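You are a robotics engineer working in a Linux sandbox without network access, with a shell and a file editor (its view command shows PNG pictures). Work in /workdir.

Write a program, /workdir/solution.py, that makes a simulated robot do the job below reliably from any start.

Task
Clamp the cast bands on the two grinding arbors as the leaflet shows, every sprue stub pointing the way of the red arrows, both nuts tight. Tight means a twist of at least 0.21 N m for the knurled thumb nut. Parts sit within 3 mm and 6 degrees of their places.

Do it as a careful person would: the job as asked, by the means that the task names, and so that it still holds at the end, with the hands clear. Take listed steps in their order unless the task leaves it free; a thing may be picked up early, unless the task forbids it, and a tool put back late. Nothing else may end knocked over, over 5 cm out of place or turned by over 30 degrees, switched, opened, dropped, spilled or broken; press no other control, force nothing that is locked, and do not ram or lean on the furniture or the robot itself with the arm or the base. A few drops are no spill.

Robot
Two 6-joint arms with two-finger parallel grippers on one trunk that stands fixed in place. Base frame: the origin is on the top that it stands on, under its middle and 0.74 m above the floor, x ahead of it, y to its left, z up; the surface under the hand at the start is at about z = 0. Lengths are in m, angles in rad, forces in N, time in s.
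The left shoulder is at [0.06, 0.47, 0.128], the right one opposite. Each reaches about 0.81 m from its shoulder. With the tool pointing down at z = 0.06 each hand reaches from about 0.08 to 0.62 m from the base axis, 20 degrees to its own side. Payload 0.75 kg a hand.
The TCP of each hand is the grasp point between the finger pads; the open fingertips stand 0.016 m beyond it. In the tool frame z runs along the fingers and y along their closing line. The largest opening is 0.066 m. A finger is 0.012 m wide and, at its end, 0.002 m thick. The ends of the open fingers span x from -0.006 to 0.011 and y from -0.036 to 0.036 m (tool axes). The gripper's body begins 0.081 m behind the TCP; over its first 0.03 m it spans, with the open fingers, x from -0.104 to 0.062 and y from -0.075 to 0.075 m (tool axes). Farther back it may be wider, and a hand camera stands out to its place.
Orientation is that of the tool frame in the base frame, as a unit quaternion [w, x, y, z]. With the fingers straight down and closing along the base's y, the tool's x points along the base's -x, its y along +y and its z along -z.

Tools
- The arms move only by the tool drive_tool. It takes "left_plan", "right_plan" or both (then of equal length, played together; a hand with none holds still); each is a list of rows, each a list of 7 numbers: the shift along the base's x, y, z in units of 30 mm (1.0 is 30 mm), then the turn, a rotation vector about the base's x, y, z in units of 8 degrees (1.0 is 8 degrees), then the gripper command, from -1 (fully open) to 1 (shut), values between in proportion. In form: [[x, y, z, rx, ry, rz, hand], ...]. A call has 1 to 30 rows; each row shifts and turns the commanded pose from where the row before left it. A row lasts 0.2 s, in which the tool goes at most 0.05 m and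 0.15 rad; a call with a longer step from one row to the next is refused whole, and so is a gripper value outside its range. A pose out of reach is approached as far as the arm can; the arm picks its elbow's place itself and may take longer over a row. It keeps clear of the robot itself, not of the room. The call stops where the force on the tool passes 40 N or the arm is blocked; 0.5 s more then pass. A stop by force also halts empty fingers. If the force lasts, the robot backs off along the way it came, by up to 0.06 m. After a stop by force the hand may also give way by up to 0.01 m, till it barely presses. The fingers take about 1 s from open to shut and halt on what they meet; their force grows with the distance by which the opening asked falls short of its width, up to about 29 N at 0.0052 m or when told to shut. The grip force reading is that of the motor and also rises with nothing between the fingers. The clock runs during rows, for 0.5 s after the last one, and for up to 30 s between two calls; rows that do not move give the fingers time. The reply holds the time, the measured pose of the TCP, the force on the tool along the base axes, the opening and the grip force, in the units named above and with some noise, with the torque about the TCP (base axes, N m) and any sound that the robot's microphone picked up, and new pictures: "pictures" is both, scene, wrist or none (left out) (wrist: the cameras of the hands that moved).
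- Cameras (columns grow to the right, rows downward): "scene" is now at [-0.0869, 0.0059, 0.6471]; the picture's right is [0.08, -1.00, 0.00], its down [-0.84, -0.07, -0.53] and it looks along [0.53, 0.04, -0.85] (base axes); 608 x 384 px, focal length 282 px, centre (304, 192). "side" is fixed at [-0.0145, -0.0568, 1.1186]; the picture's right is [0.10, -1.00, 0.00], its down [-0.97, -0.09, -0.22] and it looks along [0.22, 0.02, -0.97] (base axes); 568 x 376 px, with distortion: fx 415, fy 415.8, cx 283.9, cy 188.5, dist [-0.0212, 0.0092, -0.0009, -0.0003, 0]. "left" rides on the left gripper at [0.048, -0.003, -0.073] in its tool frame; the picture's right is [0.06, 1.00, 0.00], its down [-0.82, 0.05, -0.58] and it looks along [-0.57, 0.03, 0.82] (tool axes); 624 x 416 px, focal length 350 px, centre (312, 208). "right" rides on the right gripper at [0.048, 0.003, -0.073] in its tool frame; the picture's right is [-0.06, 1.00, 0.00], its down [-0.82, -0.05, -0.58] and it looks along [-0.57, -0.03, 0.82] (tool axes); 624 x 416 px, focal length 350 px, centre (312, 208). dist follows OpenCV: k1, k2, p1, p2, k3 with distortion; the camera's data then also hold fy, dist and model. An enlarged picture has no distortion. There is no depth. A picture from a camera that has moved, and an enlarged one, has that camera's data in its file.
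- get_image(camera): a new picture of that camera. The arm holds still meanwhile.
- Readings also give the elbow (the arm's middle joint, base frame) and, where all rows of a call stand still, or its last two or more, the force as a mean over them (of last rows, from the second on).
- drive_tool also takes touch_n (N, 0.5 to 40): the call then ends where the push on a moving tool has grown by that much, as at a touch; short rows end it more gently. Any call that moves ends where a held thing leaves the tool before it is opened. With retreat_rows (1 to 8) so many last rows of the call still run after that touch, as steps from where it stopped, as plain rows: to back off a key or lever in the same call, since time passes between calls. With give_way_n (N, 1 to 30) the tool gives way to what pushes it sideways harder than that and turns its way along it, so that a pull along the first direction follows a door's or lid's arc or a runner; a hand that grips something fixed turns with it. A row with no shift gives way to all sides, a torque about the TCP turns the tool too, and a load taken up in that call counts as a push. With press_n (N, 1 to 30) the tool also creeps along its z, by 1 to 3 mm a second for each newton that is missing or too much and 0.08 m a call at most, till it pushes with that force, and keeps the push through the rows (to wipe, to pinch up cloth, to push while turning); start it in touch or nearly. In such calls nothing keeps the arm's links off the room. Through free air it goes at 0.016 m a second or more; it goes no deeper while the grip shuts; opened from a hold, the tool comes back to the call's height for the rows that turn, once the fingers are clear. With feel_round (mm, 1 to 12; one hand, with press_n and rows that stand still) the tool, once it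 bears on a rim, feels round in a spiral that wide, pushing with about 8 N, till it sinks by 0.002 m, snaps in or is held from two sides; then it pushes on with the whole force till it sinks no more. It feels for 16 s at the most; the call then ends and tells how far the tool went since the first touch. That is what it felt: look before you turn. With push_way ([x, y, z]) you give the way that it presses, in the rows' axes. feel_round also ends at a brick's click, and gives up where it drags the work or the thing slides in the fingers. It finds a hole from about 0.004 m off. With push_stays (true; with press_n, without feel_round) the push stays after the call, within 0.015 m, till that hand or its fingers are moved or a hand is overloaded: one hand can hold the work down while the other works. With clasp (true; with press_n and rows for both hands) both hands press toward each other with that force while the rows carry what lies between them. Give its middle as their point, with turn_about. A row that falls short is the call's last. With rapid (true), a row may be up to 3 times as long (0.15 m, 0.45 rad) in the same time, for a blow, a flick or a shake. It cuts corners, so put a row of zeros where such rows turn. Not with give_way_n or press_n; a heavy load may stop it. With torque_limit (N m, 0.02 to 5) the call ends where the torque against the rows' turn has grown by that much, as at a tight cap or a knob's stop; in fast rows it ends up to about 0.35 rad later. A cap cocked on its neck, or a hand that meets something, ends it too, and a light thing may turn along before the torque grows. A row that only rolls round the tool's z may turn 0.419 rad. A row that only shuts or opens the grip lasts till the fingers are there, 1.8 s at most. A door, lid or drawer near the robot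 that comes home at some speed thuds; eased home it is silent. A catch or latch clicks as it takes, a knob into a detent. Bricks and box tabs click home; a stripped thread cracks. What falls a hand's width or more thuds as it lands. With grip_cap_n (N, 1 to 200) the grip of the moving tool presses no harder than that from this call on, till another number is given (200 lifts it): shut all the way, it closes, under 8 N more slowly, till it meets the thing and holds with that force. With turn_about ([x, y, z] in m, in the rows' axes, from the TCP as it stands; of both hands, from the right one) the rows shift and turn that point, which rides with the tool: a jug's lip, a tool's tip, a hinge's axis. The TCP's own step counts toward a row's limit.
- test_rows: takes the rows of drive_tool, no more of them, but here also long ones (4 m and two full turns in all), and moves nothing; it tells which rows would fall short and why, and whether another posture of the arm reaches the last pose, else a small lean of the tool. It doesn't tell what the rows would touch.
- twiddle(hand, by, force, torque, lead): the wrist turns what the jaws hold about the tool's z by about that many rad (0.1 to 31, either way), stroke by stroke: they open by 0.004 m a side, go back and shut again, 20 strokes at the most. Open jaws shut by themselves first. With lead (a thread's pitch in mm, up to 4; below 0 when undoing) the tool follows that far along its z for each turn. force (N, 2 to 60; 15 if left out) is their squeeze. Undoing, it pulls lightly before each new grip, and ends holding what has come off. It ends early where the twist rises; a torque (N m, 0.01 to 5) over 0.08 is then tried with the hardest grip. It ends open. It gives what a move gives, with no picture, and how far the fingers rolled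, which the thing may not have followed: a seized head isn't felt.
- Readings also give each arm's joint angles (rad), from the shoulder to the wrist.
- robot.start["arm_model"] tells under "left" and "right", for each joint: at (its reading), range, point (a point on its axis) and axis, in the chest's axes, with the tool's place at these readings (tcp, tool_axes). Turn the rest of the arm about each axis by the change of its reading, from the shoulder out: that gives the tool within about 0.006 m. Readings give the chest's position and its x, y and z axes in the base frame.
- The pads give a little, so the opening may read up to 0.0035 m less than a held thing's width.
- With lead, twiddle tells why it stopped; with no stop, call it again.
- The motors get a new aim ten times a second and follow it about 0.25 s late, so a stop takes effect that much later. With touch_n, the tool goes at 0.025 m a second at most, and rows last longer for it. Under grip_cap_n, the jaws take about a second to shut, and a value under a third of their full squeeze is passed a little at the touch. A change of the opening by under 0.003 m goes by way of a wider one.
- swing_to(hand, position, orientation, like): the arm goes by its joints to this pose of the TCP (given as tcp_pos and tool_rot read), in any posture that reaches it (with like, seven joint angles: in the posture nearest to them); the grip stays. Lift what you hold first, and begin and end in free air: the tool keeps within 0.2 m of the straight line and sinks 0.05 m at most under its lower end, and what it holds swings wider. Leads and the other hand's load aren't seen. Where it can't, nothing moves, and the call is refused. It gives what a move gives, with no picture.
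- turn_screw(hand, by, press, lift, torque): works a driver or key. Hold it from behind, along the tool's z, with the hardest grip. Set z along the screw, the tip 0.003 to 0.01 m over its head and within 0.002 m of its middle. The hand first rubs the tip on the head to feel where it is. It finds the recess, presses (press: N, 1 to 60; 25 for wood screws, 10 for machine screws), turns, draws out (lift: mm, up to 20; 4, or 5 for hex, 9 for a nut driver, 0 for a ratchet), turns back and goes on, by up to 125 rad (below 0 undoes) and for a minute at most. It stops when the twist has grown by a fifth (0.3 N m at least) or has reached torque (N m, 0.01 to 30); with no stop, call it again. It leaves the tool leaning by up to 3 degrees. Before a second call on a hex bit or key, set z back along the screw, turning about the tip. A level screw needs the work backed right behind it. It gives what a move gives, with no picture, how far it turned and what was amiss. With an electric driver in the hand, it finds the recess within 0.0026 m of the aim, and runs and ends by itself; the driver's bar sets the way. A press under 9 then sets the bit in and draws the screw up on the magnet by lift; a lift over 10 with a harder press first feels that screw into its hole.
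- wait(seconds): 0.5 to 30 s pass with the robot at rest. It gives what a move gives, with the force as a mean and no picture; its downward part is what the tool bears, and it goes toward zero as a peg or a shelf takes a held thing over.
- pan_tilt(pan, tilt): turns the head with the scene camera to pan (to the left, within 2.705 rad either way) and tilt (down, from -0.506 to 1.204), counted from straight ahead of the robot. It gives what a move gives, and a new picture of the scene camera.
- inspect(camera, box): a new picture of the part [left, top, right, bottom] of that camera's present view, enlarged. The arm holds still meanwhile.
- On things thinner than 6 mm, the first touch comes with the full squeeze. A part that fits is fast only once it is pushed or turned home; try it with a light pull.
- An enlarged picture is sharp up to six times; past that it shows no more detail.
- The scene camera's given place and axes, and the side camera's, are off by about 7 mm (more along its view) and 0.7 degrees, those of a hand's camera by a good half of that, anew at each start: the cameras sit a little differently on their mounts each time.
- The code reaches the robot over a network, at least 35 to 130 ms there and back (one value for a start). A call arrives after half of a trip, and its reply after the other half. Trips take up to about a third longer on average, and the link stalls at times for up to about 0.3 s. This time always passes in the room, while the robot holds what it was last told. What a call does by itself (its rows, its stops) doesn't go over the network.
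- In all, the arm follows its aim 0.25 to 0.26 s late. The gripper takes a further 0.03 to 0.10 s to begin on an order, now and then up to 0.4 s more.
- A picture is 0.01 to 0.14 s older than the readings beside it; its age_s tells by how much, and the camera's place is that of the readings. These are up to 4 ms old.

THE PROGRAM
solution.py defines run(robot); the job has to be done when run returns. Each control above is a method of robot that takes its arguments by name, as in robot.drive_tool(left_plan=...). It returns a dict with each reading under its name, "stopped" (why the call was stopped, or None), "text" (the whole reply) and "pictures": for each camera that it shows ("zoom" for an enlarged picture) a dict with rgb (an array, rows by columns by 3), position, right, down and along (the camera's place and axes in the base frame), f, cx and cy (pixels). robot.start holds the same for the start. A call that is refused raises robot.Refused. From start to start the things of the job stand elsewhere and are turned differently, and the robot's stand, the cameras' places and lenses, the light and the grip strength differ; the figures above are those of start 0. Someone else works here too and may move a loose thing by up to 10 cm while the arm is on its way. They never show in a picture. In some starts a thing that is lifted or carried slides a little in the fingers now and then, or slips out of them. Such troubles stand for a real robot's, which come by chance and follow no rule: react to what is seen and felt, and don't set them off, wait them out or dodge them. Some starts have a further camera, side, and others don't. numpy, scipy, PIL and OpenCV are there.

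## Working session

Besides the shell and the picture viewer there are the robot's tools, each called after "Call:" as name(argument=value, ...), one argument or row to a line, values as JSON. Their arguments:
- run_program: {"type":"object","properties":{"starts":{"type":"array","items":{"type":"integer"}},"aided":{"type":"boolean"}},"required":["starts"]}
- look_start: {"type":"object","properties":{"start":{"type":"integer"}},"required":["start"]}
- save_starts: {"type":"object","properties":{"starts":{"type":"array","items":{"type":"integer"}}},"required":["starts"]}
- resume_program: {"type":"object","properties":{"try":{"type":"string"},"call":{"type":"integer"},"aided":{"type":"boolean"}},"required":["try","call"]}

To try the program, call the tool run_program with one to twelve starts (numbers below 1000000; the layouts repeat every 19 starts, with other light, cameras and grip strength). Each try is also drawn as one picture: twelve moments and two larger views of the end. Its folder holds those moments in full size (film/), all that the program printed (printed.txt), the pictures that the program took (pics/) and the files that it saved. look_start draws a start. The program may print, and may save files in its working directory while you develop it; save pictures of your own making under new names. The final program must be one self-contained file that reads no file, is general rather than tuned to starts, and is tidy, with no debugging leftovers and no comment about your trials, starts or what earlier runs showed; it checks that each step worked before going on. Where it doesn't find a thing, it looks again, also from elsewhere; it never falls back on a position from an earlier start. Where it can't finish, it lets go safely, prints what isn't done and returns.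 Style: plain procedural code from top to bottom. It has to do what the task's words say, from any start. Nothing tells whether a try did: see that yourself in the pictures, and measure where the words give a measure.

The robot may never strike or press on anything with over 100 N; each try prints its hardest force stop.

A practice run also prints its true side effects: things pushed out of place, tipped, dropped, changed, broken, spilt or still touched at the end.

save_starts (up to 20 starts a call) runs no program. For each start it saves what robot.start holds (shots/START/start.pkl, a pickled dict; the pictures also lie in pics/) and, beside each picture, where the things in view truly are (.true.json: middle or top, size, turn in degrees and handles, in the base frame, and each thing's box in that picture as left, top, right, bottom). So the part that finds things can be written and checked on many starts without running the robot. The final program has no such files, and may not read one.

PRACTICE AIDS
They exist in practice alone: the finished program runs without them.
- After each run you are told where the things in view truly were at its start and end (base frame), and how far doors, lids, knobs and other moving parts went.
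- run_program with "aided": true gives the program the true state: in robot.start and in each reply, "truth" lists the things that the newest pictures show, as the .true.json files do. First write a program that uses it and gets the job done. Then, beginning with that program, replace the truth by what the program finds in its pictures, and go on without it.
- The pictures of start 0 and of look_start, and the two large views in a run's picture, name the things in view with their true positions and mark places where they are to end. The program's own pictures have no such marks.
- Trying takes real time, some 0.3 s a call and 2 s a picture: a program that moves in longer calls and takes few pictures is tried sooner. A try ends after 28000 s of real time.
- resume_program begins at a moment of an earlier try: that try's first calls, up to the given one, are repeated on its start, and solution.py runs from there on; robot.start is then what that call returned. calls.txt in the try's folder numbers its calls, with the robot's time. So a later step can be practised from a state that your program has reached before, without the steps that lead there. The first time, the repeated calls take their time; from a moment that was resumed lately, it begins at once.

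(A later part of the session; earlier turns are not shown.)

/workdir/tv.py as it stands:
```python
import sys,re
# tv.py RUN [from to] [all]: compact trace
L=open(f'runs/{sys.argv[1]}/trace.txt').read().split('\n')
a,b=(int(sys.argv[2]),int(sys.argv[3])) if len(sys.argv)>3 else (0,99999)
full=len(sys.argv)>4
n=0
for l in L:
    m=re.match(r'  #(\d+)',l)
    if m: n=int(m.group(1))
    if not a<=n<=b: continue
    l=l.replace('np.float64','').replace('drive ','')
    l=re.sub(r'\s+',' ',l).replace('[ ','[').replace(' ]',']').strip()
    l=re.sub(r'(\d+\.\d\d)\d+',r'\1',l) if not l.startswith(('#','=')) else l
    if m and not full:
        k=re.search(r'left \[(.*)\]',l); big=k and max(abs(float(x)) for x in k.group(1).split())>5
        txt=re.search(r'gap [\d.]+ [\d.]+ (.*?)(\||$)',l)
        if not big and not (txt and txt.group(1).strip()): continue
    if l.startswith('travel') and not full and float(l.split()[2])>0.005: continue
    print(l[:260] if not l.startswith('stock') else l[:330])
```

```bash
cd /workdir; python3 tv.py 029_start65 | tail -80; wc -l src/*.py
```

```text
upright black spacer [120.81 22.28 2.10] score 0.55 sup 0.86
plan [49.77 40.] 0.01 0.01 0.03
upright black spacer [120.14 21.68 0.43] score 0.81 sup 0.79
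fallen [120.16 21.77 3.03] tilt 3.31 -114.41 foot -0.54 score 0.42 sup 0.86
held [3.96 0.08 16.27] change [0.7 0.1 -0.4 -0.1 0.9 0.] [(0.78), (0.79)]
offset [-0.96 -0.12]
placed [-0.6 -0.4 1.4 0.1 0.3 -0.] sup 0.93 tint 0.46 stub 1
===== blue spacer left [0.304 0.179 0.021] attempt 0
upright blue spacer [302.29 179.19 22.38] score 0.98 sup 0.86
plan [40.00 40.] 0.01 0.01 0.01
upright blue spacer [301.35 177.93 22.17] score 0.95 sup 0.98
held [3.92 0.09 16.53] change [-0.4 0.1 -0.3 -0.1 -1.3 -0.] [(0.99), (0.99)]
offset [-0.16 -0.46]
placed [0.1 -0.3 0.8 0.1 -0.8 -0.] sup 0.90 tint 0.84 stub 1
===== rose band left [0.304 0.124 0.021] attempt 0
upright rose band [301.34 124.12 22.24] score 0.75 sup 1.0
stub 102.50 0.57
plan [-77.49 -0.34] 0.01 0.01 0.02
upright rose band [301.46 124.30 21.83] score 0.89 sup 0.96
stub 103.00 0.63
held [2.38 -0.00 17.05] change [-0.4 -0. -0.2 -0.1 -0. -1.] [(0.96), (0.96)]
offset [-0.91 -0.90]
placed [-0.7 -1. 1.7 -0.2 -0.1 -0.5] sup 0.95 tint 0.88 stub 0.42
===== yellow band right [0.249 -0.136 0.021] attempt 0
upright yellow band [249.36 -137.30 21.73] score 0.73 sup 0.88
stub 44.00 0.75
plan [53.99 189.65] 0.01 0.01 0.02
upright yellow band [249.30 -137.30 21.39] score 0.75 sup 0.97
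stub 44.00 0.79
held [3.21 -0.14 16.68] change [0.2 -0.1 -0.2 -0. 0. 0.5] [(0.97), (0.99)]
offset [0.78 0.64]
placed [-0.4 0.2 1.1 -0.2 0. -1.] sup 0.93 tint 0.89 stub 0.66
===== black spacer left [0.364 0.122 0.021] attempt 0
upright black spacer [361.38 123.58 21.75] score 0.67 sup 0.65
fallen [361.36 123.78 23.69] tilt 3.48 -122.69 foot 20.08 score 0.50 sup 0.77
plan [50.00 50.] 0.01 0.01 0.03
upright black spacer [361.03 123.08 20.84] score 0.88 sup 0.89
held [3.16 0.05 16.93] change [-0.3 0.1 0.4 -0.1 1. 0.] [(0.97), (0.97)]
offset [-1.08 -0.62]
placed [-0.8 -0.6 1.3 -0. 0.3 -0.] sup 0.92 tint 0.50 stub 1
===== blue spacer right [0.297 -0.172 0.021] attempt 0
upright blue spacer [297.65 -172.96 21.83] score 0.98 sup 0.92
plan [0.00 0.] 0.01 0.01 0.02
upright blue spacer [297.47 -172.59 21.82] score 0.94 sup 0.90
held [3.28 -0.12 16.31] change [0.8 -0.1 -0. 0. 0.7 -0.] [(1.0), (1.0)]
offset [-0.58 0.31]
placed [-0.3 0.4 0.8 0.1 0.5 -0.] sup 0.93 tint 0.75 stub 1
===== rose band right [0.266 -0.217 0.021] attempt 0
upright rose band [265.40 -217.39 21.66] score 0.78 sup 0.78
fallen [265.67 -217.38 24.19] tilt 2.34 -173.85 foot 20.49 score 0.59 sup 0.77
stub -137.51 0.58
free [120. 24. 0.] 0.05
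plan [42.49 50.] 0.01 0.03 0.01
upright rose band [264.80 -217.30 21.55] score 0.87 sup 0.97
stub -138.01 0.78
===== rose band left [0.1196 0.0237 0.] attempt 1
upright rose band [120.69 21.93 0.87] score 0.85 sup 0.76
fallen [121.32 21.75 4.58] tilt 17.11 -168.84 foot -1.5 score 0.54 sup 0.68
stub -129.94 0.80
plan [50.06 -0.34] 0.01 0.01 0.02
upright rose band [114.97 17.69 0.] score 0.0 sup 0.0
fallen [110.60 10.45 24.] tilt 90.00 -43.20 foot 13.43 score 0.0 sup 0.0
stock bar(310,4)0.72 large(232,-261)0.71 nut(179,305)0.74 nut(33,-101)0.65 small(368,235)0.79 yello(183,-224)0.33
stock bar(310,4)0.72 large(232,-261)0.71 nut(179,305)0.74 nut(33,-101)0.65 small(368,235)0.79 yello(183,-224)0.33
stock bar(310,4)0.72 large(232,-261)0.71 nut(179,305)0.74 nut(33,-101)0.65 small(363,234)0.86 yello(184,-226)0.47
Traceback (most recent call last):
File "solution.py", line 1868, in run
assemble(robot, shop)
~~~~~~~~^^^^^^^^^^^^^
File "solution.py", line 1842, in assemble
mounted.append((fit_one(robot, shop, kind, goal), goal))
~~~~~~~^^^^^^^^^^^^^^^^^^^^^^^^^
File "solution.py", line 1806, in fit_one
pose = next_part(robot, shop, kind)
File "solution.py", line 1793, in next_part
raise RuntimeError(f"no {kind} was found")
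RuntimeError: no rose band was found

cpu 54.67

  208 src/a_head.py
  292 src/b_vision.py
  109 src/c_find.py
  184 src/c_tumbled.py
  168 src/d_motion.py
  272 src/e_survey.py
  642 src/f_task.py
 1875 total
```

```bash
cd /workdir; cat src/f_task.py
```

```text
# ---------------------------------------------------------------- planning a grip

def opening_for(kind):
    return 2 * SHAPES[kind][0] + 12 * MM


def kept_above(spot, floor):
    """The spot, raised if need be so that the fingertips stay over the floor."""
    return over(spot, max(spot[2], floor + 0.7 * MM + FINGER[1, 0] * max(0, -np.sin(spot[4]))))


def grip_spot(kind, pose, yaw, lean=0.0):
    """Where the fingertips grip the part. The pads' middle is a little off the wrist's axis; a nut goes on the axis."""
    off, depth = (0, 4.5 * MM) if kind == "nut" else (3 * MM, 2.5 * MM * (1 + np.sin(tilt_of(pose))))
    place = middle_of(kind, pose) + tool_at([0, 0, 0, yaw, lean])[:3, :3] @ [-off, 0, depth]
    return kept_above(np.r_[place, yaw, lean], foot_of(kind, pose))


def can_work_at(arm, place, z=TRAVEL):
    return np.linalg.norm([*place[:2], z + WRIST] - arm["shoulder"]) < REACH - 0.004


def obstacles_round(shop, kind, pose):
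    """What could be in the way of the fingers at a part that lies so."""
    points = obstacles(shop, middle_of(kind, pose), 0.075 if kind == "bar" else SHAPES[kind][0] + 0.008)
    return points[points[:, 2] > foot_of(kind, pose) + 4 * MM]


def room_to_grip(shop, arm, kind, pose):
    """A function of yaw and lean that tells how much room the hand has on its way down to the part."""
    points = obstacles_round(shop, kind, pose)

    @lru_cache(None)
    def clearance(yaw, lean=0.0):
        spot = grip_spot(kind, pose, yaw, lean)
        return min(room(arm, points, one, opening_for(kind)) for one in (spot, over(spot, 0.06), over(spot)))
    return clearance


def failures_near(shop, pose, yaw):
    return sum(apart(spot, pose[:3, 3]) < 0.015 and abs(wrapped(spot[3] - yaw)) < 0.4 for spot in shop["bad grips"])


def plan_carry(robot, shop, arm, kind, pose, target, aligned):
    """How to take the part and put it at the target with most room for the upright hand, or None."""
    ends = pose, target
    rooms, tested = [room_to_grip(shop, arm, kind, end) for end in ends], {}
    stub = kind in BANDS and lies_flat(kind, pose)
    offsets = np.array([0, 180] if kind == "bar" else range(0, 360, 10)) * DEGREE
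    now, plans = spot_of(arm)[3], []
    for offset in offsets[np.abs(np.sin(offsets)) < 0.8] if stub else offsets:
        turns = heading(target[:, 0]) + offset + np.array([0, np.pi] if kind == "bar" else [0])
        for first in yaws_like(heading(pose[:, 0]) + offset):
            bother = abs(first - now) + 10 * (stub * np.sin(offset) ** 2 + failures_near(shop, pose, first))
            for last in yaws_like(turns) if aligned else ALL_YAWS:
                clear, effort = min(rooms[0](first), rooms[1](last)), bother + abs(last - first) + abs(last)
                if clear > 2 * MM:
                    plans.append((min(clear, 0.015) + 0.1 * min(rooms[1](last), 0.015) - 0.0005 * effort, first, last))
    for merit, *yaws in sorted(plans, reverse=True):
        for end, yaw in enumerate(yaws):
            if (end, yaw) not in tested:
                tested[end, yaw] = can_come_to(robot, arm, grip_spot(kind, ends[end], yaw))
            if not tested[end, yaw]:
                break
        else:
            #T tr('plan',np.degrees(yaws),merit,rooms[0](yaws[0]),rooms[1](yaws[1]))
            return dict(take=(yaws[0], 0), target=target, put=(yaws[1], 0))
    return None


def free_place(shop, kind, arms):
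    """A level pose on the bare table, with room round it, that these arms reach."""
    points = obstacles(shop)
    points = points[points[:, 2] < 0.13]
    margins = np.where(points[:, 2] > 0.04, 0.03, 0)
    places = grid([0.2, 0], (0.14, 0.16), 0.008, 0).reshape(-1, 3)
    places = [p for p in places if all(can_work_at(arm, p) for arm in arms)]
    poses = [level(p, yaw) for p in places for yaw in ((0, np.pi / 2) if kind == "bar" else (0,))]
    body = np.c_[np.linspace(-0.05, 0.05, 5), np.zeros((5, 2))] if kind == "bar" else np.zeros((1, 3))
    gaps = [min(0.06, *((apart(points, p) - margins).min() for p in carried(pose, body)))
            - 0.01 * apart(pose[:3, 3], shop["plate"][:3, 3]) for pose in poses]
    #T tr('free',poses[np.argmax(gaps)][:3,3]*1000,max(gaps))
    if max(gaps) < 0.02:
        raise RuntimeError(f"there is no free place to set the {kind} down")
    return poses[np.argmax(gaps)]


def leaning_place(robot, shop, arm, lean):
    """A spot just over the bare table at which the hand has room to lean so."""
    points, now, options = obstacles(shop), spot_of(arm), []
    for place in grid([0.22, 0.14 * arm["side"]], (0.18, 0.28), 0.02, 0).reshape(-1, 3):
        gap = apart(points, place).min()
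        if gap > 0.035 and can_work_at(arm, place) and apart(place, arm["shoulder"]) > 0.22:
            for spot in (spot_at(place, 0.004, yaw, lean) for yaw in ALL_YAWS[::3]):
                clear = min(room(arm, points, one, OPEN) for one in (spot, over(spot)))
                effort = apart(place, now) + apart(place, shop["plate"][:3, 3]) + 0.05 * abs(spot[3] - now[3])
                if clear > 8 * MM:
                    options.append((min(clear, 0.018) + 0.2 * min(gap, 0.06) - 0.005 * effort, spot))
    for merit, spot in sorted(options, key=lambda option: -option[0]):
        if can_come_to(robot, arm, spot):
            #T tr('leaning place',spot*[1000,1000,1000,57.3,57.3],merit,len(options))
            return spot
    raise RuntimeError("there is no free place to right a fallen part")


def plan_righting(robot, shop, arm, kind, pose):
    """How to grip a fallen part across its level diameter and set it down in the open, nearer upright, or None.

    The hand leans to take a nut that lies on its head, and where there is no room for it upright.
    """
    tilt, way = tilt_of(pose), heading(pose[:, 2])
    on_head, clearance, now = tilt > 115 * DEGREE, room_to_grip(shop, arm, kind, pose), spot_of(arm)[3]
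    across = yaws_like(way + np.array([0, -12, 12, 180, 168, 192]) * DEGREE)
    options = []
    for yaw in ALL_YAWS if np.sin(tilt) < 0.25 else across:
        turn = -np.sign(np.cos(yaw - way)) * tilt if tilt > FALLEN else 0
        on_stub = kind in BANDS and lies_flat(kind, pose) and abs(np.sin(yaw - heading(pose[:, 0]))) > 0.8
        effort = abs(yaw - now) + 10 * failures_near(shop, pose, yaw) + 20 * abs(np.sin(yaw - way) * np.sin(tilt))
        for lean in () if on_stub else (0, *LEANS, *np.array([-24, -12, 12, 24]) * DEGREE):
            turning_over = on_head and lean == LEANS[int(turn < 0)]
            merit = min(clearance(yaw, lean), 0.012) + turning_over - 0.02 * abs(lean) - 0.0005 * effort
            if clearance(yaw, lean) > 0.5 * MM + 8 * MM * abs(lean):
                put_lean = lean if on_head and not turning_over else np.clip(lean + turn, *LEANS)
                options.append((merit, yaw, lean, put_lean))
    for merit, yaw, lean, put_lean in sorted(options, reverse=True):
        if can_come_to(robot, arm, grip_spot(kind, pose, yaw, lean)):
            spot = leaning_place(robot, shop, arm, put_lean)
            #T tr('righting',np.degrees([yaw,lean,put_lean]),merit,clearance(yaw,lean))
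            return dict(take=(yaw, lean), target=level([*spot[:2], 0]), put=(spot[3], put_lean))
    return None


def plan_move(robot, shop, arm, kind, pose, goal):
    """The next move of the part: to its goal if one grip can do that, else to the table. None if no grip will do."""
    failures = sum(apart(spot, pose[:3, 3]) < 0.012 for spot in shop["bad grips"])
    if failures > 3 or (kind == "bar" and tilt_of(pose) > 2 * FALLEN):
        return None
    plan = None
    if lies_flat(kind, pose) and can_work_at(arm, goal[:3, 3]):
        plan = plan_carry(robot, shop, arm, kind, pose, goal, kind in BANDS or kind == "bar")
    if plan is None and (kind == "bar" or tilt_of(pose) < FALLEN):
        plan = plan_carry(robot, shop, arm, kind, pose, free_place(shop, kind, shop["arms"]), kind == "bar")
    return plan_righting(robot, shop, arm, kind, pose) if plan is None and kind != "bar" else plan


# ---------------------------------------------------------------- taking and setting down

def look_at(robot, arm, kind, pose, reach):
    width = 2 * reach + (0.1 if kind == "bar" else 0.036)
    return locate(close_view(robot, arm, middle_of(kind, pose), width), kind, pose, reach)


def find_from_above(robot, shop, arm, kind, pose):
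    """Looks for the part near this pose from over it, and if need be once more from another side."""
    yaws = yaws_like(heading(pose[:, 0]) + np.array([0, np.pi])) if kind == "bar" else ALL_YAWS
    points = obstacles(shop)
    tall = points[points[:, 2] > 0.04]
    for _ in range(2):
        yaw = best_yaw(arm, tall, np.r_[pose[:2, 3], 0.04], opening_for(kind), yaws, spot_of(arm)[3])
        if room(arm, points, spot_at(pose[:, 3], TRAVEL, yaw), arm["opening"]) < 3 * MM:
            break
        travel(robot, shop, arm, spot_at(pose[:, 3], TRAVEL, yaw))
        seen = look_at(robot, arm, kind, pose, 0.028)
        if seen is not None:
            return seen
        yaws = yaws[np.abs(wrapped(yaws - yaw)) > 1.5]
    return None


def approach(robot, shop, arm, kind, pose, goal):
    """Brings the open hand close over the part and looks again, planning anew if it lies otherwise than it seemed.

    Gives the part's pose, or None if it is not there, and the plan, or None if it cannot be gripped.
    """
    for attempt in range(3):
        plan = plan_move(robot, shop, arm, kind, pose, goal)
        if plan is None:
            return pose, None
        spot = grip_spot(kind, pose, *plan["take"])
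        if abs(spot[3] - spot_of(arm)[3]) > 0.05 or attempt > 0:
            rise(robot, arm)
            travel(robot, shop, arm, over(spot))
        arm["opening"] = opening_for(kind)
        if spot[4]:
            glide(robot, arm, over(spot, TRAVEL - MM))
        glide(robot, arm, over(spot, max(top_of(kind, pose), max(levels_of(kind)) + SHAPES[kind][2]) + 0.014), 0.02)
        before, pose = pose, look_at(robot, arm, kind, pose, 0.009 if lies_flat(kind, pose) else 0.014)
        if pose is None:
            break
        agreement = pose[:3, 2] @ before[:3, 2]
        same_attitude = (agreement if kind == "nut" else abs(agreement)) > np.cos(12 * DEGREE)
        if attempt == 2 or (same_attitude and abs(foot_of(kind, pose) - foot_of(kind, before)) < 7 * MM):
            if (kind in BANDS and lies_flat(kind, pose) and lies_flat(kind, before)) or kind == "bar":
                turn = wrapped(2 * (heading(pose[:, 0]) - heading(before[:, 0]))) / 2
                plan["take"] = plan["take"][0] + turn, plan["take"][1]
            if plan["target"] is not goal or tilt_of(pose) < FALLEN:
                return pose, plan
    return pose, None


def holding(arm, kind):
    return arm["opening"] == 0 and arm["gap"] > 2 * SHAPES[kind][0] - 3.3 * MM


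def close_on(robot, arm, kind, pose, yaw, lean=0.0):
    """Comes down round the part and grips it. Gives its pose in the tool's frame, or None."""
    spot = grip_spot(kind, pose, yaw, lean)
    left = settle(robot, arm, over(spot, top_of(kind, pose) + 0.002), 0.008, 2.5 * MM, 2.5 * MM)
    if np.abs(left[:3]).max() < 5 * MM:
        left = settle(robot, arm, spot, 0.004, 1.5 * MM, 0.9 * MM)
    if np.abs(left[:3]).max() > (3 if lies_flat(kind, pose) else 5) * MM:
        return None
    held = np.linalg.inv(true_tool(arm, arm["joints"], arm["errors"])) @ pose
    held[1, 3] -= middle_of(kind, held)[1]
    set_opening(robot, arm, 0)
    widest = 2 * SHAPES[kind][0] + (1.3 if lies_flat(kind, pose) else 6 if kind in BANDS else 2.5) * MM
    return held if holding(arm, kind) and arm["gap"] < widest else None


def take(robot, arm, kind, pose, yaw, lean):
    """Grips and lifts the part. Gives its pose in the tool's frame, or None."""
    held = close_on(robot, arm, kind, pose, yaw, lean)
    if held is not None:
        glide(robot, arm, spot_of(arm) + [0, 0, 0.016, 0, 0], 0.005, free=False)
        rise(robot, arm)
    return held if holding(arm, kind) else None


def ways_to_shove(shop, arm, kind, pose):
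    """Strokes of the shut fingers, from behind the part or within its bore, that bring it to more room. Best first."""
    middle, top, points = middle_of(kind, pose), top_of(kind, pose), obstacles_round(shop, kind, pose)
    body, options = carried(pose, np.vstack(pieces_of(kind))) - middle, []
    depths = min(7 * MM, 0.7 * np.ptp(body[:, 2])), 3 * MM
    for angle in heading(pose[:, 0]) + (np.array([-90, 90]) if kind == "bar" else np.arange(0, 360, 20)) * DEGREE:
        way = np.array([np.cos(angle), np.sin(angle), 0])
        gaps = [apart(points, middle + length * way).min() for length in np.linspace(0, 0.036, 4)]
        if min(gaps) < min(gaps[0] - 2 * MM, SHAPES[kind][0]):
            continue
        starts = [((body @ way).min() - 0.009, yaw) for yaw in yaws_like(angle + np.array([-1, 1]) * np.pi / 2)]
        if lies_flat(kind, pose) and kind not in ("bar", "nut"):
            starts += [(0, yaw) for yaw in ALL_YAWS[::3]]
        for (back, yaw), depth, lean in product(starts, depths, (0, -0.4, 0.4)):
            tip = middle + 3 * MM * np.array([np.cos(yaw), np.sin(yaw), 0])
            ends = [kept_above(spot_at(tip + length * way, top - depth, yaw, lean), 0) for length in (back, 0.025)]
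            clear = min(room(arm, points, spot, 0) for spot in (*ends, sum(ends) / 2, *map(over, ends)))
            if clear > 0.5 * MM:
                merit = min(clear, 0.006) + depth + 0.3 * min(gaps[-1], 0.035)
                options.append((merit - 0.02 * abs(lean) - 0.004 * failures_near(shop, pose, yaw), ends))
    return [ends for _, ends in sorted(options, key=lambda option: -option[0])]


def shove(robot, shop, arm, kind, pose):
    """Pushes a part that cannot be gripped as it lies toward the open table."""
    for start, end in ways_to_shove(shop, arm, kind, pose):
        if can_come_to(robot, arm, start) and can_come_to(robot, arm, end):
            #T tr('SHOVE',start*[1000,1000,1000,57.3,57.3],end*[1000,1000,1000,57.3,57.3])
            rise(robot, arm)
            arm["opening"] = MM
            travel(robot, shop, arm, over(start))
            glide(robot, arm, over(start, TRAVEL - MM))
            settle(robot, arm, over(start, top_of(kind, pose) + 0.01), 0.015, 1.5 * MM, 2 * MM)
            if np.abs(settle(robot, arm, start, 0.004, 2 * MM, MM)[:3]).max() < 4 * MM:
                glide(robot, arm, end, 0.004, free=False)
            rise(robot, arm)
            shop["bad grips"].append(spot_at(pose[:3, 3], 0, start[3]))
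            set_opening(robot, arm, opening_for(kind))
            return


def seen_in_hand(robot, arm, kind, held):
    """The held part's pose in the tool's frame as the hand's camera sees it now."""
    expected = true_tool(arm, arm["joints"], arm["errors"]) @ held
    view = close_view(robot, arm, expected[:3, 3] + [0, 0, SHAPES[kind][2] / 2], 0.11 if kind == "bar" else 0.055)
    image, expected = likeness(view, kind, 1.0), view["tool"] @ held
< truncated lines 275-349 >
... left[2] > -1.8 * MM and abs(left[3]) < DEGREE:
                break
    return holding(arm, kind)


def put_on(robot, shop, arm, kind, held, goal, yaw):
    """Puts the held part over its arbor, or the bar over both. Gives its pose in the hand and whether it got down."""
    points = obstacles(shop)
    square = level(goal[:3, 3], heading(shop["plate"][:, 0]))
    beside = [spot_at(carried(square, [x, 0, 0]), TRAVEL, yaw) for x in (-0.035, 0.035)]
    merits = [min(0.015, room(arm, points, spot, 0.03)) - 0.01 * apart(spot, spot_of(arm)) for spot in beside]
    travel(robot, shop, arm, beside[np.argmax(merits)])
    for x, y in PROBES if kind in ("bar", "nut") else PROBES[:3]:
        if not holding(arm, kind):
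            break
        held = seen_in_hand(robot, arm, kind, held)
        hanging = tool_at([0, 0, 0, yaw, 0]) @ held
        if tilt_of(hanging) > (4 if kind == "bar" else 8) * DEGREE:
            break
        if kind in BANDS or kind == "bar":
            period = 2 * np.pi if kind in BANDS else np.pi
            yaw += (heading(goal[:, 0]) - heading(hanging[:, 0]) + period / 2) % period - period / 2
        aim = nudged(as_felt(arm, goal), np.array([x, y, 0, 0, 0, 0]))
        settle(robot, arm, spot_for(held, aim, yaw, STUD_TOP + 0.012), 0.015, 2 * MM, 4 * MM)
        if lower(robot, arm, kind, held, aim, yaw):
            if kind not in ("bar", "nut"):
                arm["offsets"].append((spot_of(arm) - spot_for(held, goal, yaw, 0))[:2])
                #T tr('offset',arm['offsets'][-1]*1000)
            return held, True
        #T tr('JAM' if holding(arm,kind) else 'LOST')
        if holding(arm, kind):
            glide(robot, arm, over(spot_of(arm), spot_for(held, aim, yaw, STUD_TOP + 0.012)[2]), 0.008, free=False)
    return held, False


def seen_on_arbor(robot, shop, arm, kind, goal, wary=False):
    """Looks at the seat from the side of the arrows. Gives the pose of the part there, or None."""
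    outer, bore, height, _, _ = SHAPES[kind]
    facing, ring = heading(shop["plate"][:, 0]), kind not in ("bar", "nut")
    place = carried(level(goal[:3, 3], facing), [0 if kind == "bar" else -0.03, 0, 0])[:2]
    travel(robot, shop, arm, spot_at(place, TRAVEL, spot_of(arm)[3] if kind == "bar" else facing))
    view = close_view(robot, arm, goal[:3, 3] + [0, 0, height / 2], 0.12 if kind == "bar" else 0.05)
    image, spread = likeness(view, kind, 1.0), variances(0.8 * MM, 1.0 * MM, 0.01, 0.01)
    starts = [nudged(goal, np.array([x, y, 0, 0, 0, 0]) * MM) for x, y in product((0, -1.2, 1.2), repeat=2)]
    pose, support = max((fit_part(view, image, kind, start, spread, ring) for start in starts), key=lambda fit: fit[1])
    face = arc([0, 0, height], (outer + bore) / 2, heading(carried(np.linalg.inv(pose), view["pose"][:3, 3])), 1.0)
    pixels = project(view, carried(pose, face[:, :3]))[None]
    tint = sample(image, pixels).mean()
    pose, clarity = along_stub(view, image, kind, pose) if kind in BANDS else (pose, 1)
    #T tr('placed',np.round(difference(pose,goal)*[1000,1000,1000,57.3,57.3,57.3],1),'sup',support,'tint',tint,'stub',clarity);keep('placed',view=view,kind=kind,T=pose,goal=goal)
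    band_on_top = kind in SPACERS and max(sample(likeness(view, band, 1.0), pixels).mean() for band in BANDS) > 0.12
    if wary and ring and (support < 0.75 or band_on_top):
        return None
    there = np.abs(difference(pose, goal)[:3]).max() < 4 * MM and support > 0.5 and tint > 0.2 and clarity > 0.1
    return pose if there else None


def turn_band(robot, shop, arm, kind, pose, goal):
    """Turns a band on its arbor till the stub points along the arrow."""
    goal = as_felt(arm, goal)
    pose = level(goal[:3, 3], heading(pose[:, 0]))
    plan = plan_carry(robot, shop, arm, kind, pose, goal, True)
    if plan is None:
        raise RuntimeError(f"there is no room to turn the {kind} on its arbor")
    yaws = plan["take"][0], plan["put"][0]
    arm["opening"] = opening_for(kind)
    travel(robot, shop, arm, over(grip_spot(kind, pose, yaws[0])))
    held = close_on(robot, arm, kind, pose, yaws[0])
    if held is not None:
        for yaw in np.linspace(*yaws, int(abs(yaws[1] - yaws[0]) / 0.6) + 2)[1:]:
            glide(robot, arm, spot_for(held, goal, yaw, goal[2, 3] + 0.001), free=False)
    let_go(robot, arm, kind)


def twist_after(robot, arm):
    """Turns the wrist clockwise by a small step. Gives the torque against it, the joint's friction included."""
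    return roll(robot, arm, -1.2 * DEGREE, 0.1)[arm["hand"] + "_ft_torque"][2]


def wring(robot, arm):
    """Grips the seated nut and turns on in small steps till it is firm or the fingers slip. Gives the hardest twist."""
    friction = np.median([twist_after(robot, arm) for _ in range(5)][1:])
    set_opening(robot, arm, 0)
    twists = [0]
    while holding(arm, "nut") and len(twists) < 22 and max(twists) < FIRM and twists[-1] > max(twists) - 0.1:
        twists.append(twist_after(robot, arm) - friction)
    #T tr('wring',friction,np.round(twists,2))
    return max(twists)


def turning_room(shop, arm, grip):
    """The ends of the widest run of yaws through which the open hand can turn round a nut."""
    points = obstacles(shop, grip, 0.016)
    clear = np.array([room(arm, points, np.r_[grip, yaw, 0], opening_for("nut")) > 0.012 for yaw in ALL_YAWS])
    runs = ndimage.label(clear)[0]
    return ALL_YAWS[runs == np.bincount(runs, clear).argmax()][[0, -1]]


def screw_down(robot, arm, grip, span, turned, seated):
    """Runs the nut down its stud in long strokes of the wrist, then tightens it. Gives the twist reached.

    The last strokes are slow and short enough for one call, so that the stop on torque cannot miss the seat.
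    """
    twists = [0]
    while turned < 2.3 * FREE_RUN and len(twists) < 7:
        start = spot_of(arm)[3]
        if seated:
            twists.append(wring(robot, arm))
            if max(twists) >= FIRM or sum(twist > TIGHT + 0.03 for twist in twists) >= 2:
                break
            seated = max(twists[-2:]) > 0.08 or len(twists) % 2 == 0
        else:
            set_opening(robot, arm, 0)
            if not holding(arm, "nut"):
                break
            angle = max(0.3, start - span[0])
            angle, rate = (angle, 0.4) if turned + angle < FREE_RUN else (min(angle, 4.1), 0.14)
            seated = bool(roll(robot, arm, -angle, rate, angle / (2 * np.pi) * PITCH, torque_limit=0.12)["stopped"])
            turned += max(0.5, start - spot_of(arm)[3])
            #T tr('stroke',spot_of(arm)*[1000,1000,1000,57.3,57.3],turned/6.283)
        set_opening(robot, arm, opening_for("nut"))
        if apart(spot_of(arm), grip) > 4 * MM:
            rise(robot, arm)
            settle(robot, arm, spot_at(grip, TRAVEL, spot_of(arm)[3]), 0.008, 1.5 * MM, 3 * MM)
        if not seated or spot_of(arm)[3] < span[0] + 0.6:
            roll(robot, arm, span[1] - spot_of(arm)[3], 0.44)
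        if np.abs(spot_of(arm)[:3] - grip).max() > (0.7 if seated else 1.2) * MM:
            settle(robot, arm, np.r_[grip, spot_of(arm)[3], 0], 0.003, (0.9 if seated else 1.5) * MM, 1.5 * MM)
    return max(twists)


def tighten(robot, shop, arm, goal, seated=False):
    """Screws down the nut on the stud, gripping it anew if need be. Gives the twist, or 0 if no nut is there."""
    grip = np.r_[as_felt(arm, goal)[:2, 3], THREAD_START]
    span = turning_room(shop, arm, grip)
    #T tr('span',span[0],span[-1])
    for attempt in range(3):
        if not holding(arm, "nut"):
            spot = np.r_[grip, np.clip(spot_of(arm)[3], span[0] + 1, span[1]), 0]
            arm["opening"] = opening_for("nut")
            travel(robot, shop, arm, over(spot))
            settle(robot, arm, over(spot), 0.02, 1.5 * MM, 3 * MM)
            settle(robot, arm, spot, 0.004, MM, 1.5 * MM)
        twist = screw_down(robot, arm, grip, span, FREE_RUN if attempt or seated else 0, seated and attempt == 0)
        let_go(robot, arm, "nut")
        down = seen_on_arbor(robot, shop, arm, "nut", goal) is not None
        if down and twist >= TIGHT:
            return twist
        if not down and twist == 0 and seen_on_arbor(robot, shop, arm, "nut", frame(grip, goal[:3, :3])) is None:
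            return 0
    raise RuntimeError(f"a nut is not down on the bar and tight (twist {twist:.2f} N m)")


def finish_band(robot, shop, arm, kind, seen, goal):
    for attempt in range(4):
        if seen is not None and abs(difference(seen, goal)[5]) < (3 if attempt < 2 else 5) * DEGREE:
            return
        if seen is not None:
            turn_band(robot, shop, arm, kind, seen, goal)
        seen = seen_on_arbor(robot, shop, arm, kind, goal)
    raise RuntimeError(f"the stub of a {kind} does not point along the arrow")


def take_off_cone(robot, shop, arm, kind, goal, yaw):
    """Feels from two sides for a ring that hangs at the top of the arbor. Gives its pose in the hand, or None."""
    pose = level([*as_felt(arm, goal)[:2, 3], SHANK_TOP - 3 * MM])
    clearance = room_to_grip(shop, arm, kind, pose)
    for side in (yaw, max(yaw - 1.2, yaw + 1.2, key=clearance)):
        if clearance(side) > 2 * MM:
            travel(robot, shop, arm, over(grip_spot(kind, pose, side)))
            held = take(robot, arm, kind, pose, side, 0)
            #T tr('CONE',held is not None,arm['gap'])
            if held is not None:
                return seen_in_hand(robot, arm, kind, held)
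            let_go(robot, arm, kind)
    return None


def mount(robot, shop, arm, kind, held, goal, yaw):
    """Puts the held part in its place and checks it there. False if it has to be picked up anew."""
    stop = frame([*goal[:2, 3], THREAD_START], goal[:3, :3]) if kind == "nut" else goal
    held, down = put_on(robot, shop, arm, kind, held, stop, yaw)
    seen = stop if down and kind == "nut" else None
    if seen is None and (down or not holding(arm, kind)):
        over_it = apart(spot_of(arm), goal[:3, 3]) < 0.045
        let_go(robot, arm, kind)
        seen = seen_on_arbor(robot, shop, arm, kind, stop, wary=not down) if over_it else None
        if seen is None and over_it and kind not in ("bar", "nut"):
            held = take_off_cone(robot, shop, arm, kind, goal, yaw)
            seen = seen_on_arbor(robot, shop, arm, kind, stop, wary=not down) if held is None else None
    if seen is not None and kind in BANDS:
        finish_band(robot, shop, arm, kind, seen, goal)
    if seen is not None and (kind != "nut" or tighten(robot, shop, arm, goal)):
        return True
    if holding(arm, kind):
        put_aside(robot, shop, arm, kind, held)
    else:
        survey(robot, shop)
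    return False


def next_part(robot, shop, kind):
    """The best known part of this kind. Without one at an untried place, the head looks again, then the hands."""
    for look in (None, survey, search):
        if look:
            look(robot, shop)
        known = [part for part in shop["parts"] if part["kind"] == kind and (look is search or not part["misses"])]
        if known:
            part = max(known, key=lambda part: part["worth"])
            shop["parts"] = [other for other in shop["parts"] if other is not part]
            return part["pose"]
    raise RuntimeError(f"no {kind} was found")


def arm_for(shop, kind, place, target):
    """The arm that reaches the part, has missed it least often, reaches the target, and else is the nearer."""
    return max(shop["arms"], key=lambda arm: (
        can_work_at(arm, place, 0.02), -misses_near(shop, kind, place, [arm["hand"]]), can_work_at(arm, target),
        -max(apart(arm["shoulder"], place), apart(arm["shoulder"], target))))


def fit_one(robot, shop, kind, goal):
    """Brings one part to its goal, by way of the table if one grip cannot do it. Gives the arm that put it there."""
    for attempt in range(20):
        pose = next_part(robot, shop, kind)
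        place = pose[:3, 3]
        arm = arm_for(shop, kind, place, goal[:3, 3])
        #T tr('=====',kind,arm['hand'],place,'attempt',attempt)
        bring_in(robot, shop, arm)
        pose = find_from_above(robot, shop, arm, kind, pose)
        pose, plan = (None, None) if pose is None else approach(robot, shop, arm, kind, pose, goal)
        if plan is None:
            if pose is not None and (misses_near(shop, kind, place) or not lies_flat(kind, pose)):
                shove(robot, shop, arm, kind, pose)
            shop["misses"].append((kind, place, arm["hand"]))
            survey(robot, shop)
            continue
        if lies_flat(kind, pose) and abs(pose[2, 3] - POST_TOP) < 4 * MM:
            shop["posts"].append(pose[:3, 3])
        held = take(robot, arm, kind, pose, *plan["take"])
        if held is None:
            shop["bad grips"].append(grip_spot(kind, pose, *plan["take"]))
            let_go(robot, arm, kind)
            survey(robot, shop)
        elif plan["target"] is not goal:
            set_down(robot, shop, arm, kind, held, plan["target"], *plan["put"])
        elif mount(robot, shop, arm, kind, held, goal, plan["put"][0]):
            return arm
    raise RuntimeError(f"the {kind} could not be put on")


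def assemble(robot, shop):
    survey(robot, shop)
    for arm in shop["arms"]:
        bring_in(robot, shop, arm)
        calibrate(robot, shop, arm)
    z, mounted = SEAT, []
    for step in STEPS:
        for kind, arbor in zip(step, ARBORS if len(step) == 2 else [ARBORS.mean(0)]):
            goal = shop["plate"] @ level(arbor + [0, 0, z], np.pi / 2 if kind == "bar" else np.pi)
            mounted.append((fit_one(robot, shop, kind, goal), goal))
            shop["needed"].remove(kind)
        z += SHAPES[step[0]][2]
    # The stacks may settle under the nuts, so both are gone over once more.
    for side, (arm, goal) in zip(HANDS, mounted[-2:]):
        #T tr('===== again',arm['hand'],0)
        bring_in(robot, shop, arm)
        twist = tighten(robot, shop, arm, goal, seated=True)
        if not twist:
            raise RuntimeError(f"the {side} nut is no longer on its stud")
        print(f"The {side} nut is tight: {twist:.2f} N m.")


def release(robot, arm):
    """Lowers whatever the fingers hold till it rests on something, and opens them."""
    if arm["opening"] == 0:
        if arm["gap"] > 3 * MM:
            rows = max(1, int(spot_of(arm)[2] / (4 * MM)))
            send(robot, arm, [np.array([0, 0, -4 * MM, 0, 0, 0])] * rows, touch_n=14)
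        set_opening(robot, arm, arm["gap"] + 12 * MM)


def run(robot):
    shop = {"arms": [new_arm(robot.start, hand) for hand in HANDS], "needed": [kind for step in STEPS for kind in step],
            "misses": [], "bad grips": [], "posts": []}
    try:
        assemble(robot, shop)
    except (RuntimeError, ValueError, cv2.error, robot.Refused) as trouble:
        #T tr(traceback.format_exc())
        print(f"Stopped: {trouble}. Not done: {', '.join(shop['needed']) or 'the last check of the nuts'}.")
    for arm in shop["arms"]:
        release(robot, arm)
        park(robot, shop, arm)
```

```bash
cd /workdir; sed -n 272,352p src/f_task.py; ls; ls tries 2>/dev/null | tail -20
```

```text
    expected = true_tool(arm, arm["joints"], arm["errors"]) @ held
    view = close_view(robot, arm, expected[:3, 3] + [0, 0, SHAPES[kind][2] / 2], 0.11 if kind == "bar" else 0.055)
    image, expected = likeness(view, kind, 1.0), view["tool"] @ held
    axes = np.kron(np.eye(2), view["tool"][:3, :3])
    fits = []
    matched = expected if kind == "bar" else match_part(view, image, kind, expected, 0.009)[0]
    first = fit_freely if kind == "nut" else fit_part
    for fit, start, slide, tilt in ((first, expected, 0.8 * MM, 0.02), (fit_freely, matched, 3 * MM, 0.2)):
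        spread = axes @ np.diag(np.array([slide, 0.5 * MM, slide, 0.01, tilt, 0.02]) ** 2) @ axes.T
        fits.append(fit(view, image, kind, start, spread))
    pose, support = fits[0] if fits[0][1] > fits[1][1] - 0.08 else fits[1]
    if support < 0.5:
        pose = expected
    if kind in BANDS:
        turned, clarity = along_stub(view, image, kind, pose)
        pose = turned if clarity > 0.25 else pose
    #T new=np.linalg.inv(view['tool'])@pose;tr('held',new[:3,3]*1000,'change',np.round(difference(new,held)*[1000,1000,1000,57.3,57.3,57.3],1),[round(f[1],2) for f in fits]);keep('held',view=view,kind=kind,T=pose,held=held)
    return np.linalg.inv(view["tool"]) @ pose


def spot_for(held, goal, yaw, z, lean=0.0):
    """The spot at which the middle of the held part's underside is over the goal at height z."""
    return np.r_[[*goal[:2, 3], z] - (tool_at([0, 0, 0, yaw, lean]) @ held)[:3, 3], yaw, lean]


def let_go(robot, arm, kind):
    set_opening(robot, arm, opening_for(kind))
    rise(robot, arm)


def set_down(robot, shop, arm, kind, held, target, yaw, lean=0.0):
    """Puts the held part on the table and notes where it is."""
    hanging = tool_at([0, 0, 0, yaw, lean]) @ held
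    spot = kept_above(spot_for(held, target, yaw, hanging[2, 3] - foot_of(kind, hanging) + 0.001, lean), 0)
    travel(robot, shop, arm, over(spot))
    for rest, pace in ((0.02, 0.02), (0, 0.004)):
        if holding(arm, kind):
            glide(robot, arm, over(spot, spot[2] + rest), pace, free=rest > 0)
    if holding(arm, kind):
        pose = true_tool(arm, arm["joints"], arm["errors"]) @ held
        place = [*middle_of(kind, pose)[:2], 0]
        shop["parts"].append(dict(kind=kind, pose=level(place, heading(pose[:, 0])), score=2, worth=2, misses=0))
    let_go(robot, arm, kind)


def put_aside(robot, shop, arm, kind, held):
    target = free_place(shop, kind, [arm])
    yaws = yaws_like(heading(target[:, 0]) + np.array([0, np.pi])) if kind == "bar" else ALL_YAWS
    yaw = best_yaw(arm, obstacles(shop), target[:3, 3], opening_for(kind), yaws, spot_of(arm)[3])
    set_down(robot, shop, arm, kind, held, target, yaw)


# ---------------------------------------------------------------- stacking

def as_felt(arm, goal):
    """The goal, shifted as far as the arbors have been pushing this hand aside."""
    return nudged(goal, np.r_[sum(arm["offsets"], np.zeros(2)) / (len(arm["offsets"]) + 1), np.zeros(4)])


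def lower(robot, arm, kind, held, aim, yaw):
    """Lowers the held part from over the studs to the aim, giving way to what guides it. False if it sticks."""
    if kind in ("bar", "nut"):
        settle(robot, arm, spot_for(held, aim, yaw, STUD_TOP + 0.006), 0.004, 1.5 * MM, 2 * MM)
        settle(robot, arm, spot_for(held, aim, yaw, STUD_TOP + 0.002), 0.003, 0.8 * MM, 1.5 * MM)
        stages = [(STUD_TOP - 0.005, 0.002), (aim[2, 3] + 0.001, 0.003)]
    else:
        last = aim[2, 3] + 0.002
        stages = [(CONE_TOP + 0.002, 0.006), (max(SHANK_TOP - 0.007, last), 0.004), (last, 0.006)]
    for z, pace in stages:
        for again in (False, True):
            if not holding(arm, kind):
                return False
            left = glide(robot, arm, spot_for(held, aim, yaw, z), pace, free=False)
            if z - left[2] < CONE_TOP - 0.003 and kind not in ("bar", "nut"):
                aim = nudged(aim, np.r_[-left[:2] * min(1, max(0, 1 - MM / np.linalg.norm(left[:2]))), np.zeros(4)])
            if left[2] < -(3 * MM if again or z - left[2] > STUD_TOP - 0.002 else 0.01):
                return False
            if left[2] > -1.8 * MM and abs(left[3]) < DEGREE:
                break
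    return holding(arm, kind)

a1.py
an.py
build.sh
c1.py
c2.py
cal.pkl
chk.py
dev.py
e10.py
e11.py
e2.py
e3.py
e5.py
e6.py
e7.py
e8.py
e9.py
ed.py
exp.py
exp_nuts.py
g1.py
g2.py
lib.py
lib0.py
m1.py
m2.py
m3.py
mkexp.py
n1.py
n2.py
n3.py
nutheld.pkl
p1.py
p2.py
pics
q0.py
q1.pkl
q1.py
q2.py
q3.py
q4.py
q5.py
q6.py
r1.py
runs
shots
smoke.py
solution.py
src
src_v1
src_v2
src_v3
src_v4
src_v5
st1.py
start0
sv.py
sv2.py
t1.py
t10.py
t11.py
t12.py
t13.py
t14.py
t15.py
t16.py
t17.py
t2.py
t3.py
t4.py
t5.py
t6.py
t7.py
t8.py
t9.py
tile.py
tv.py
v
w1.py
w2.py
```

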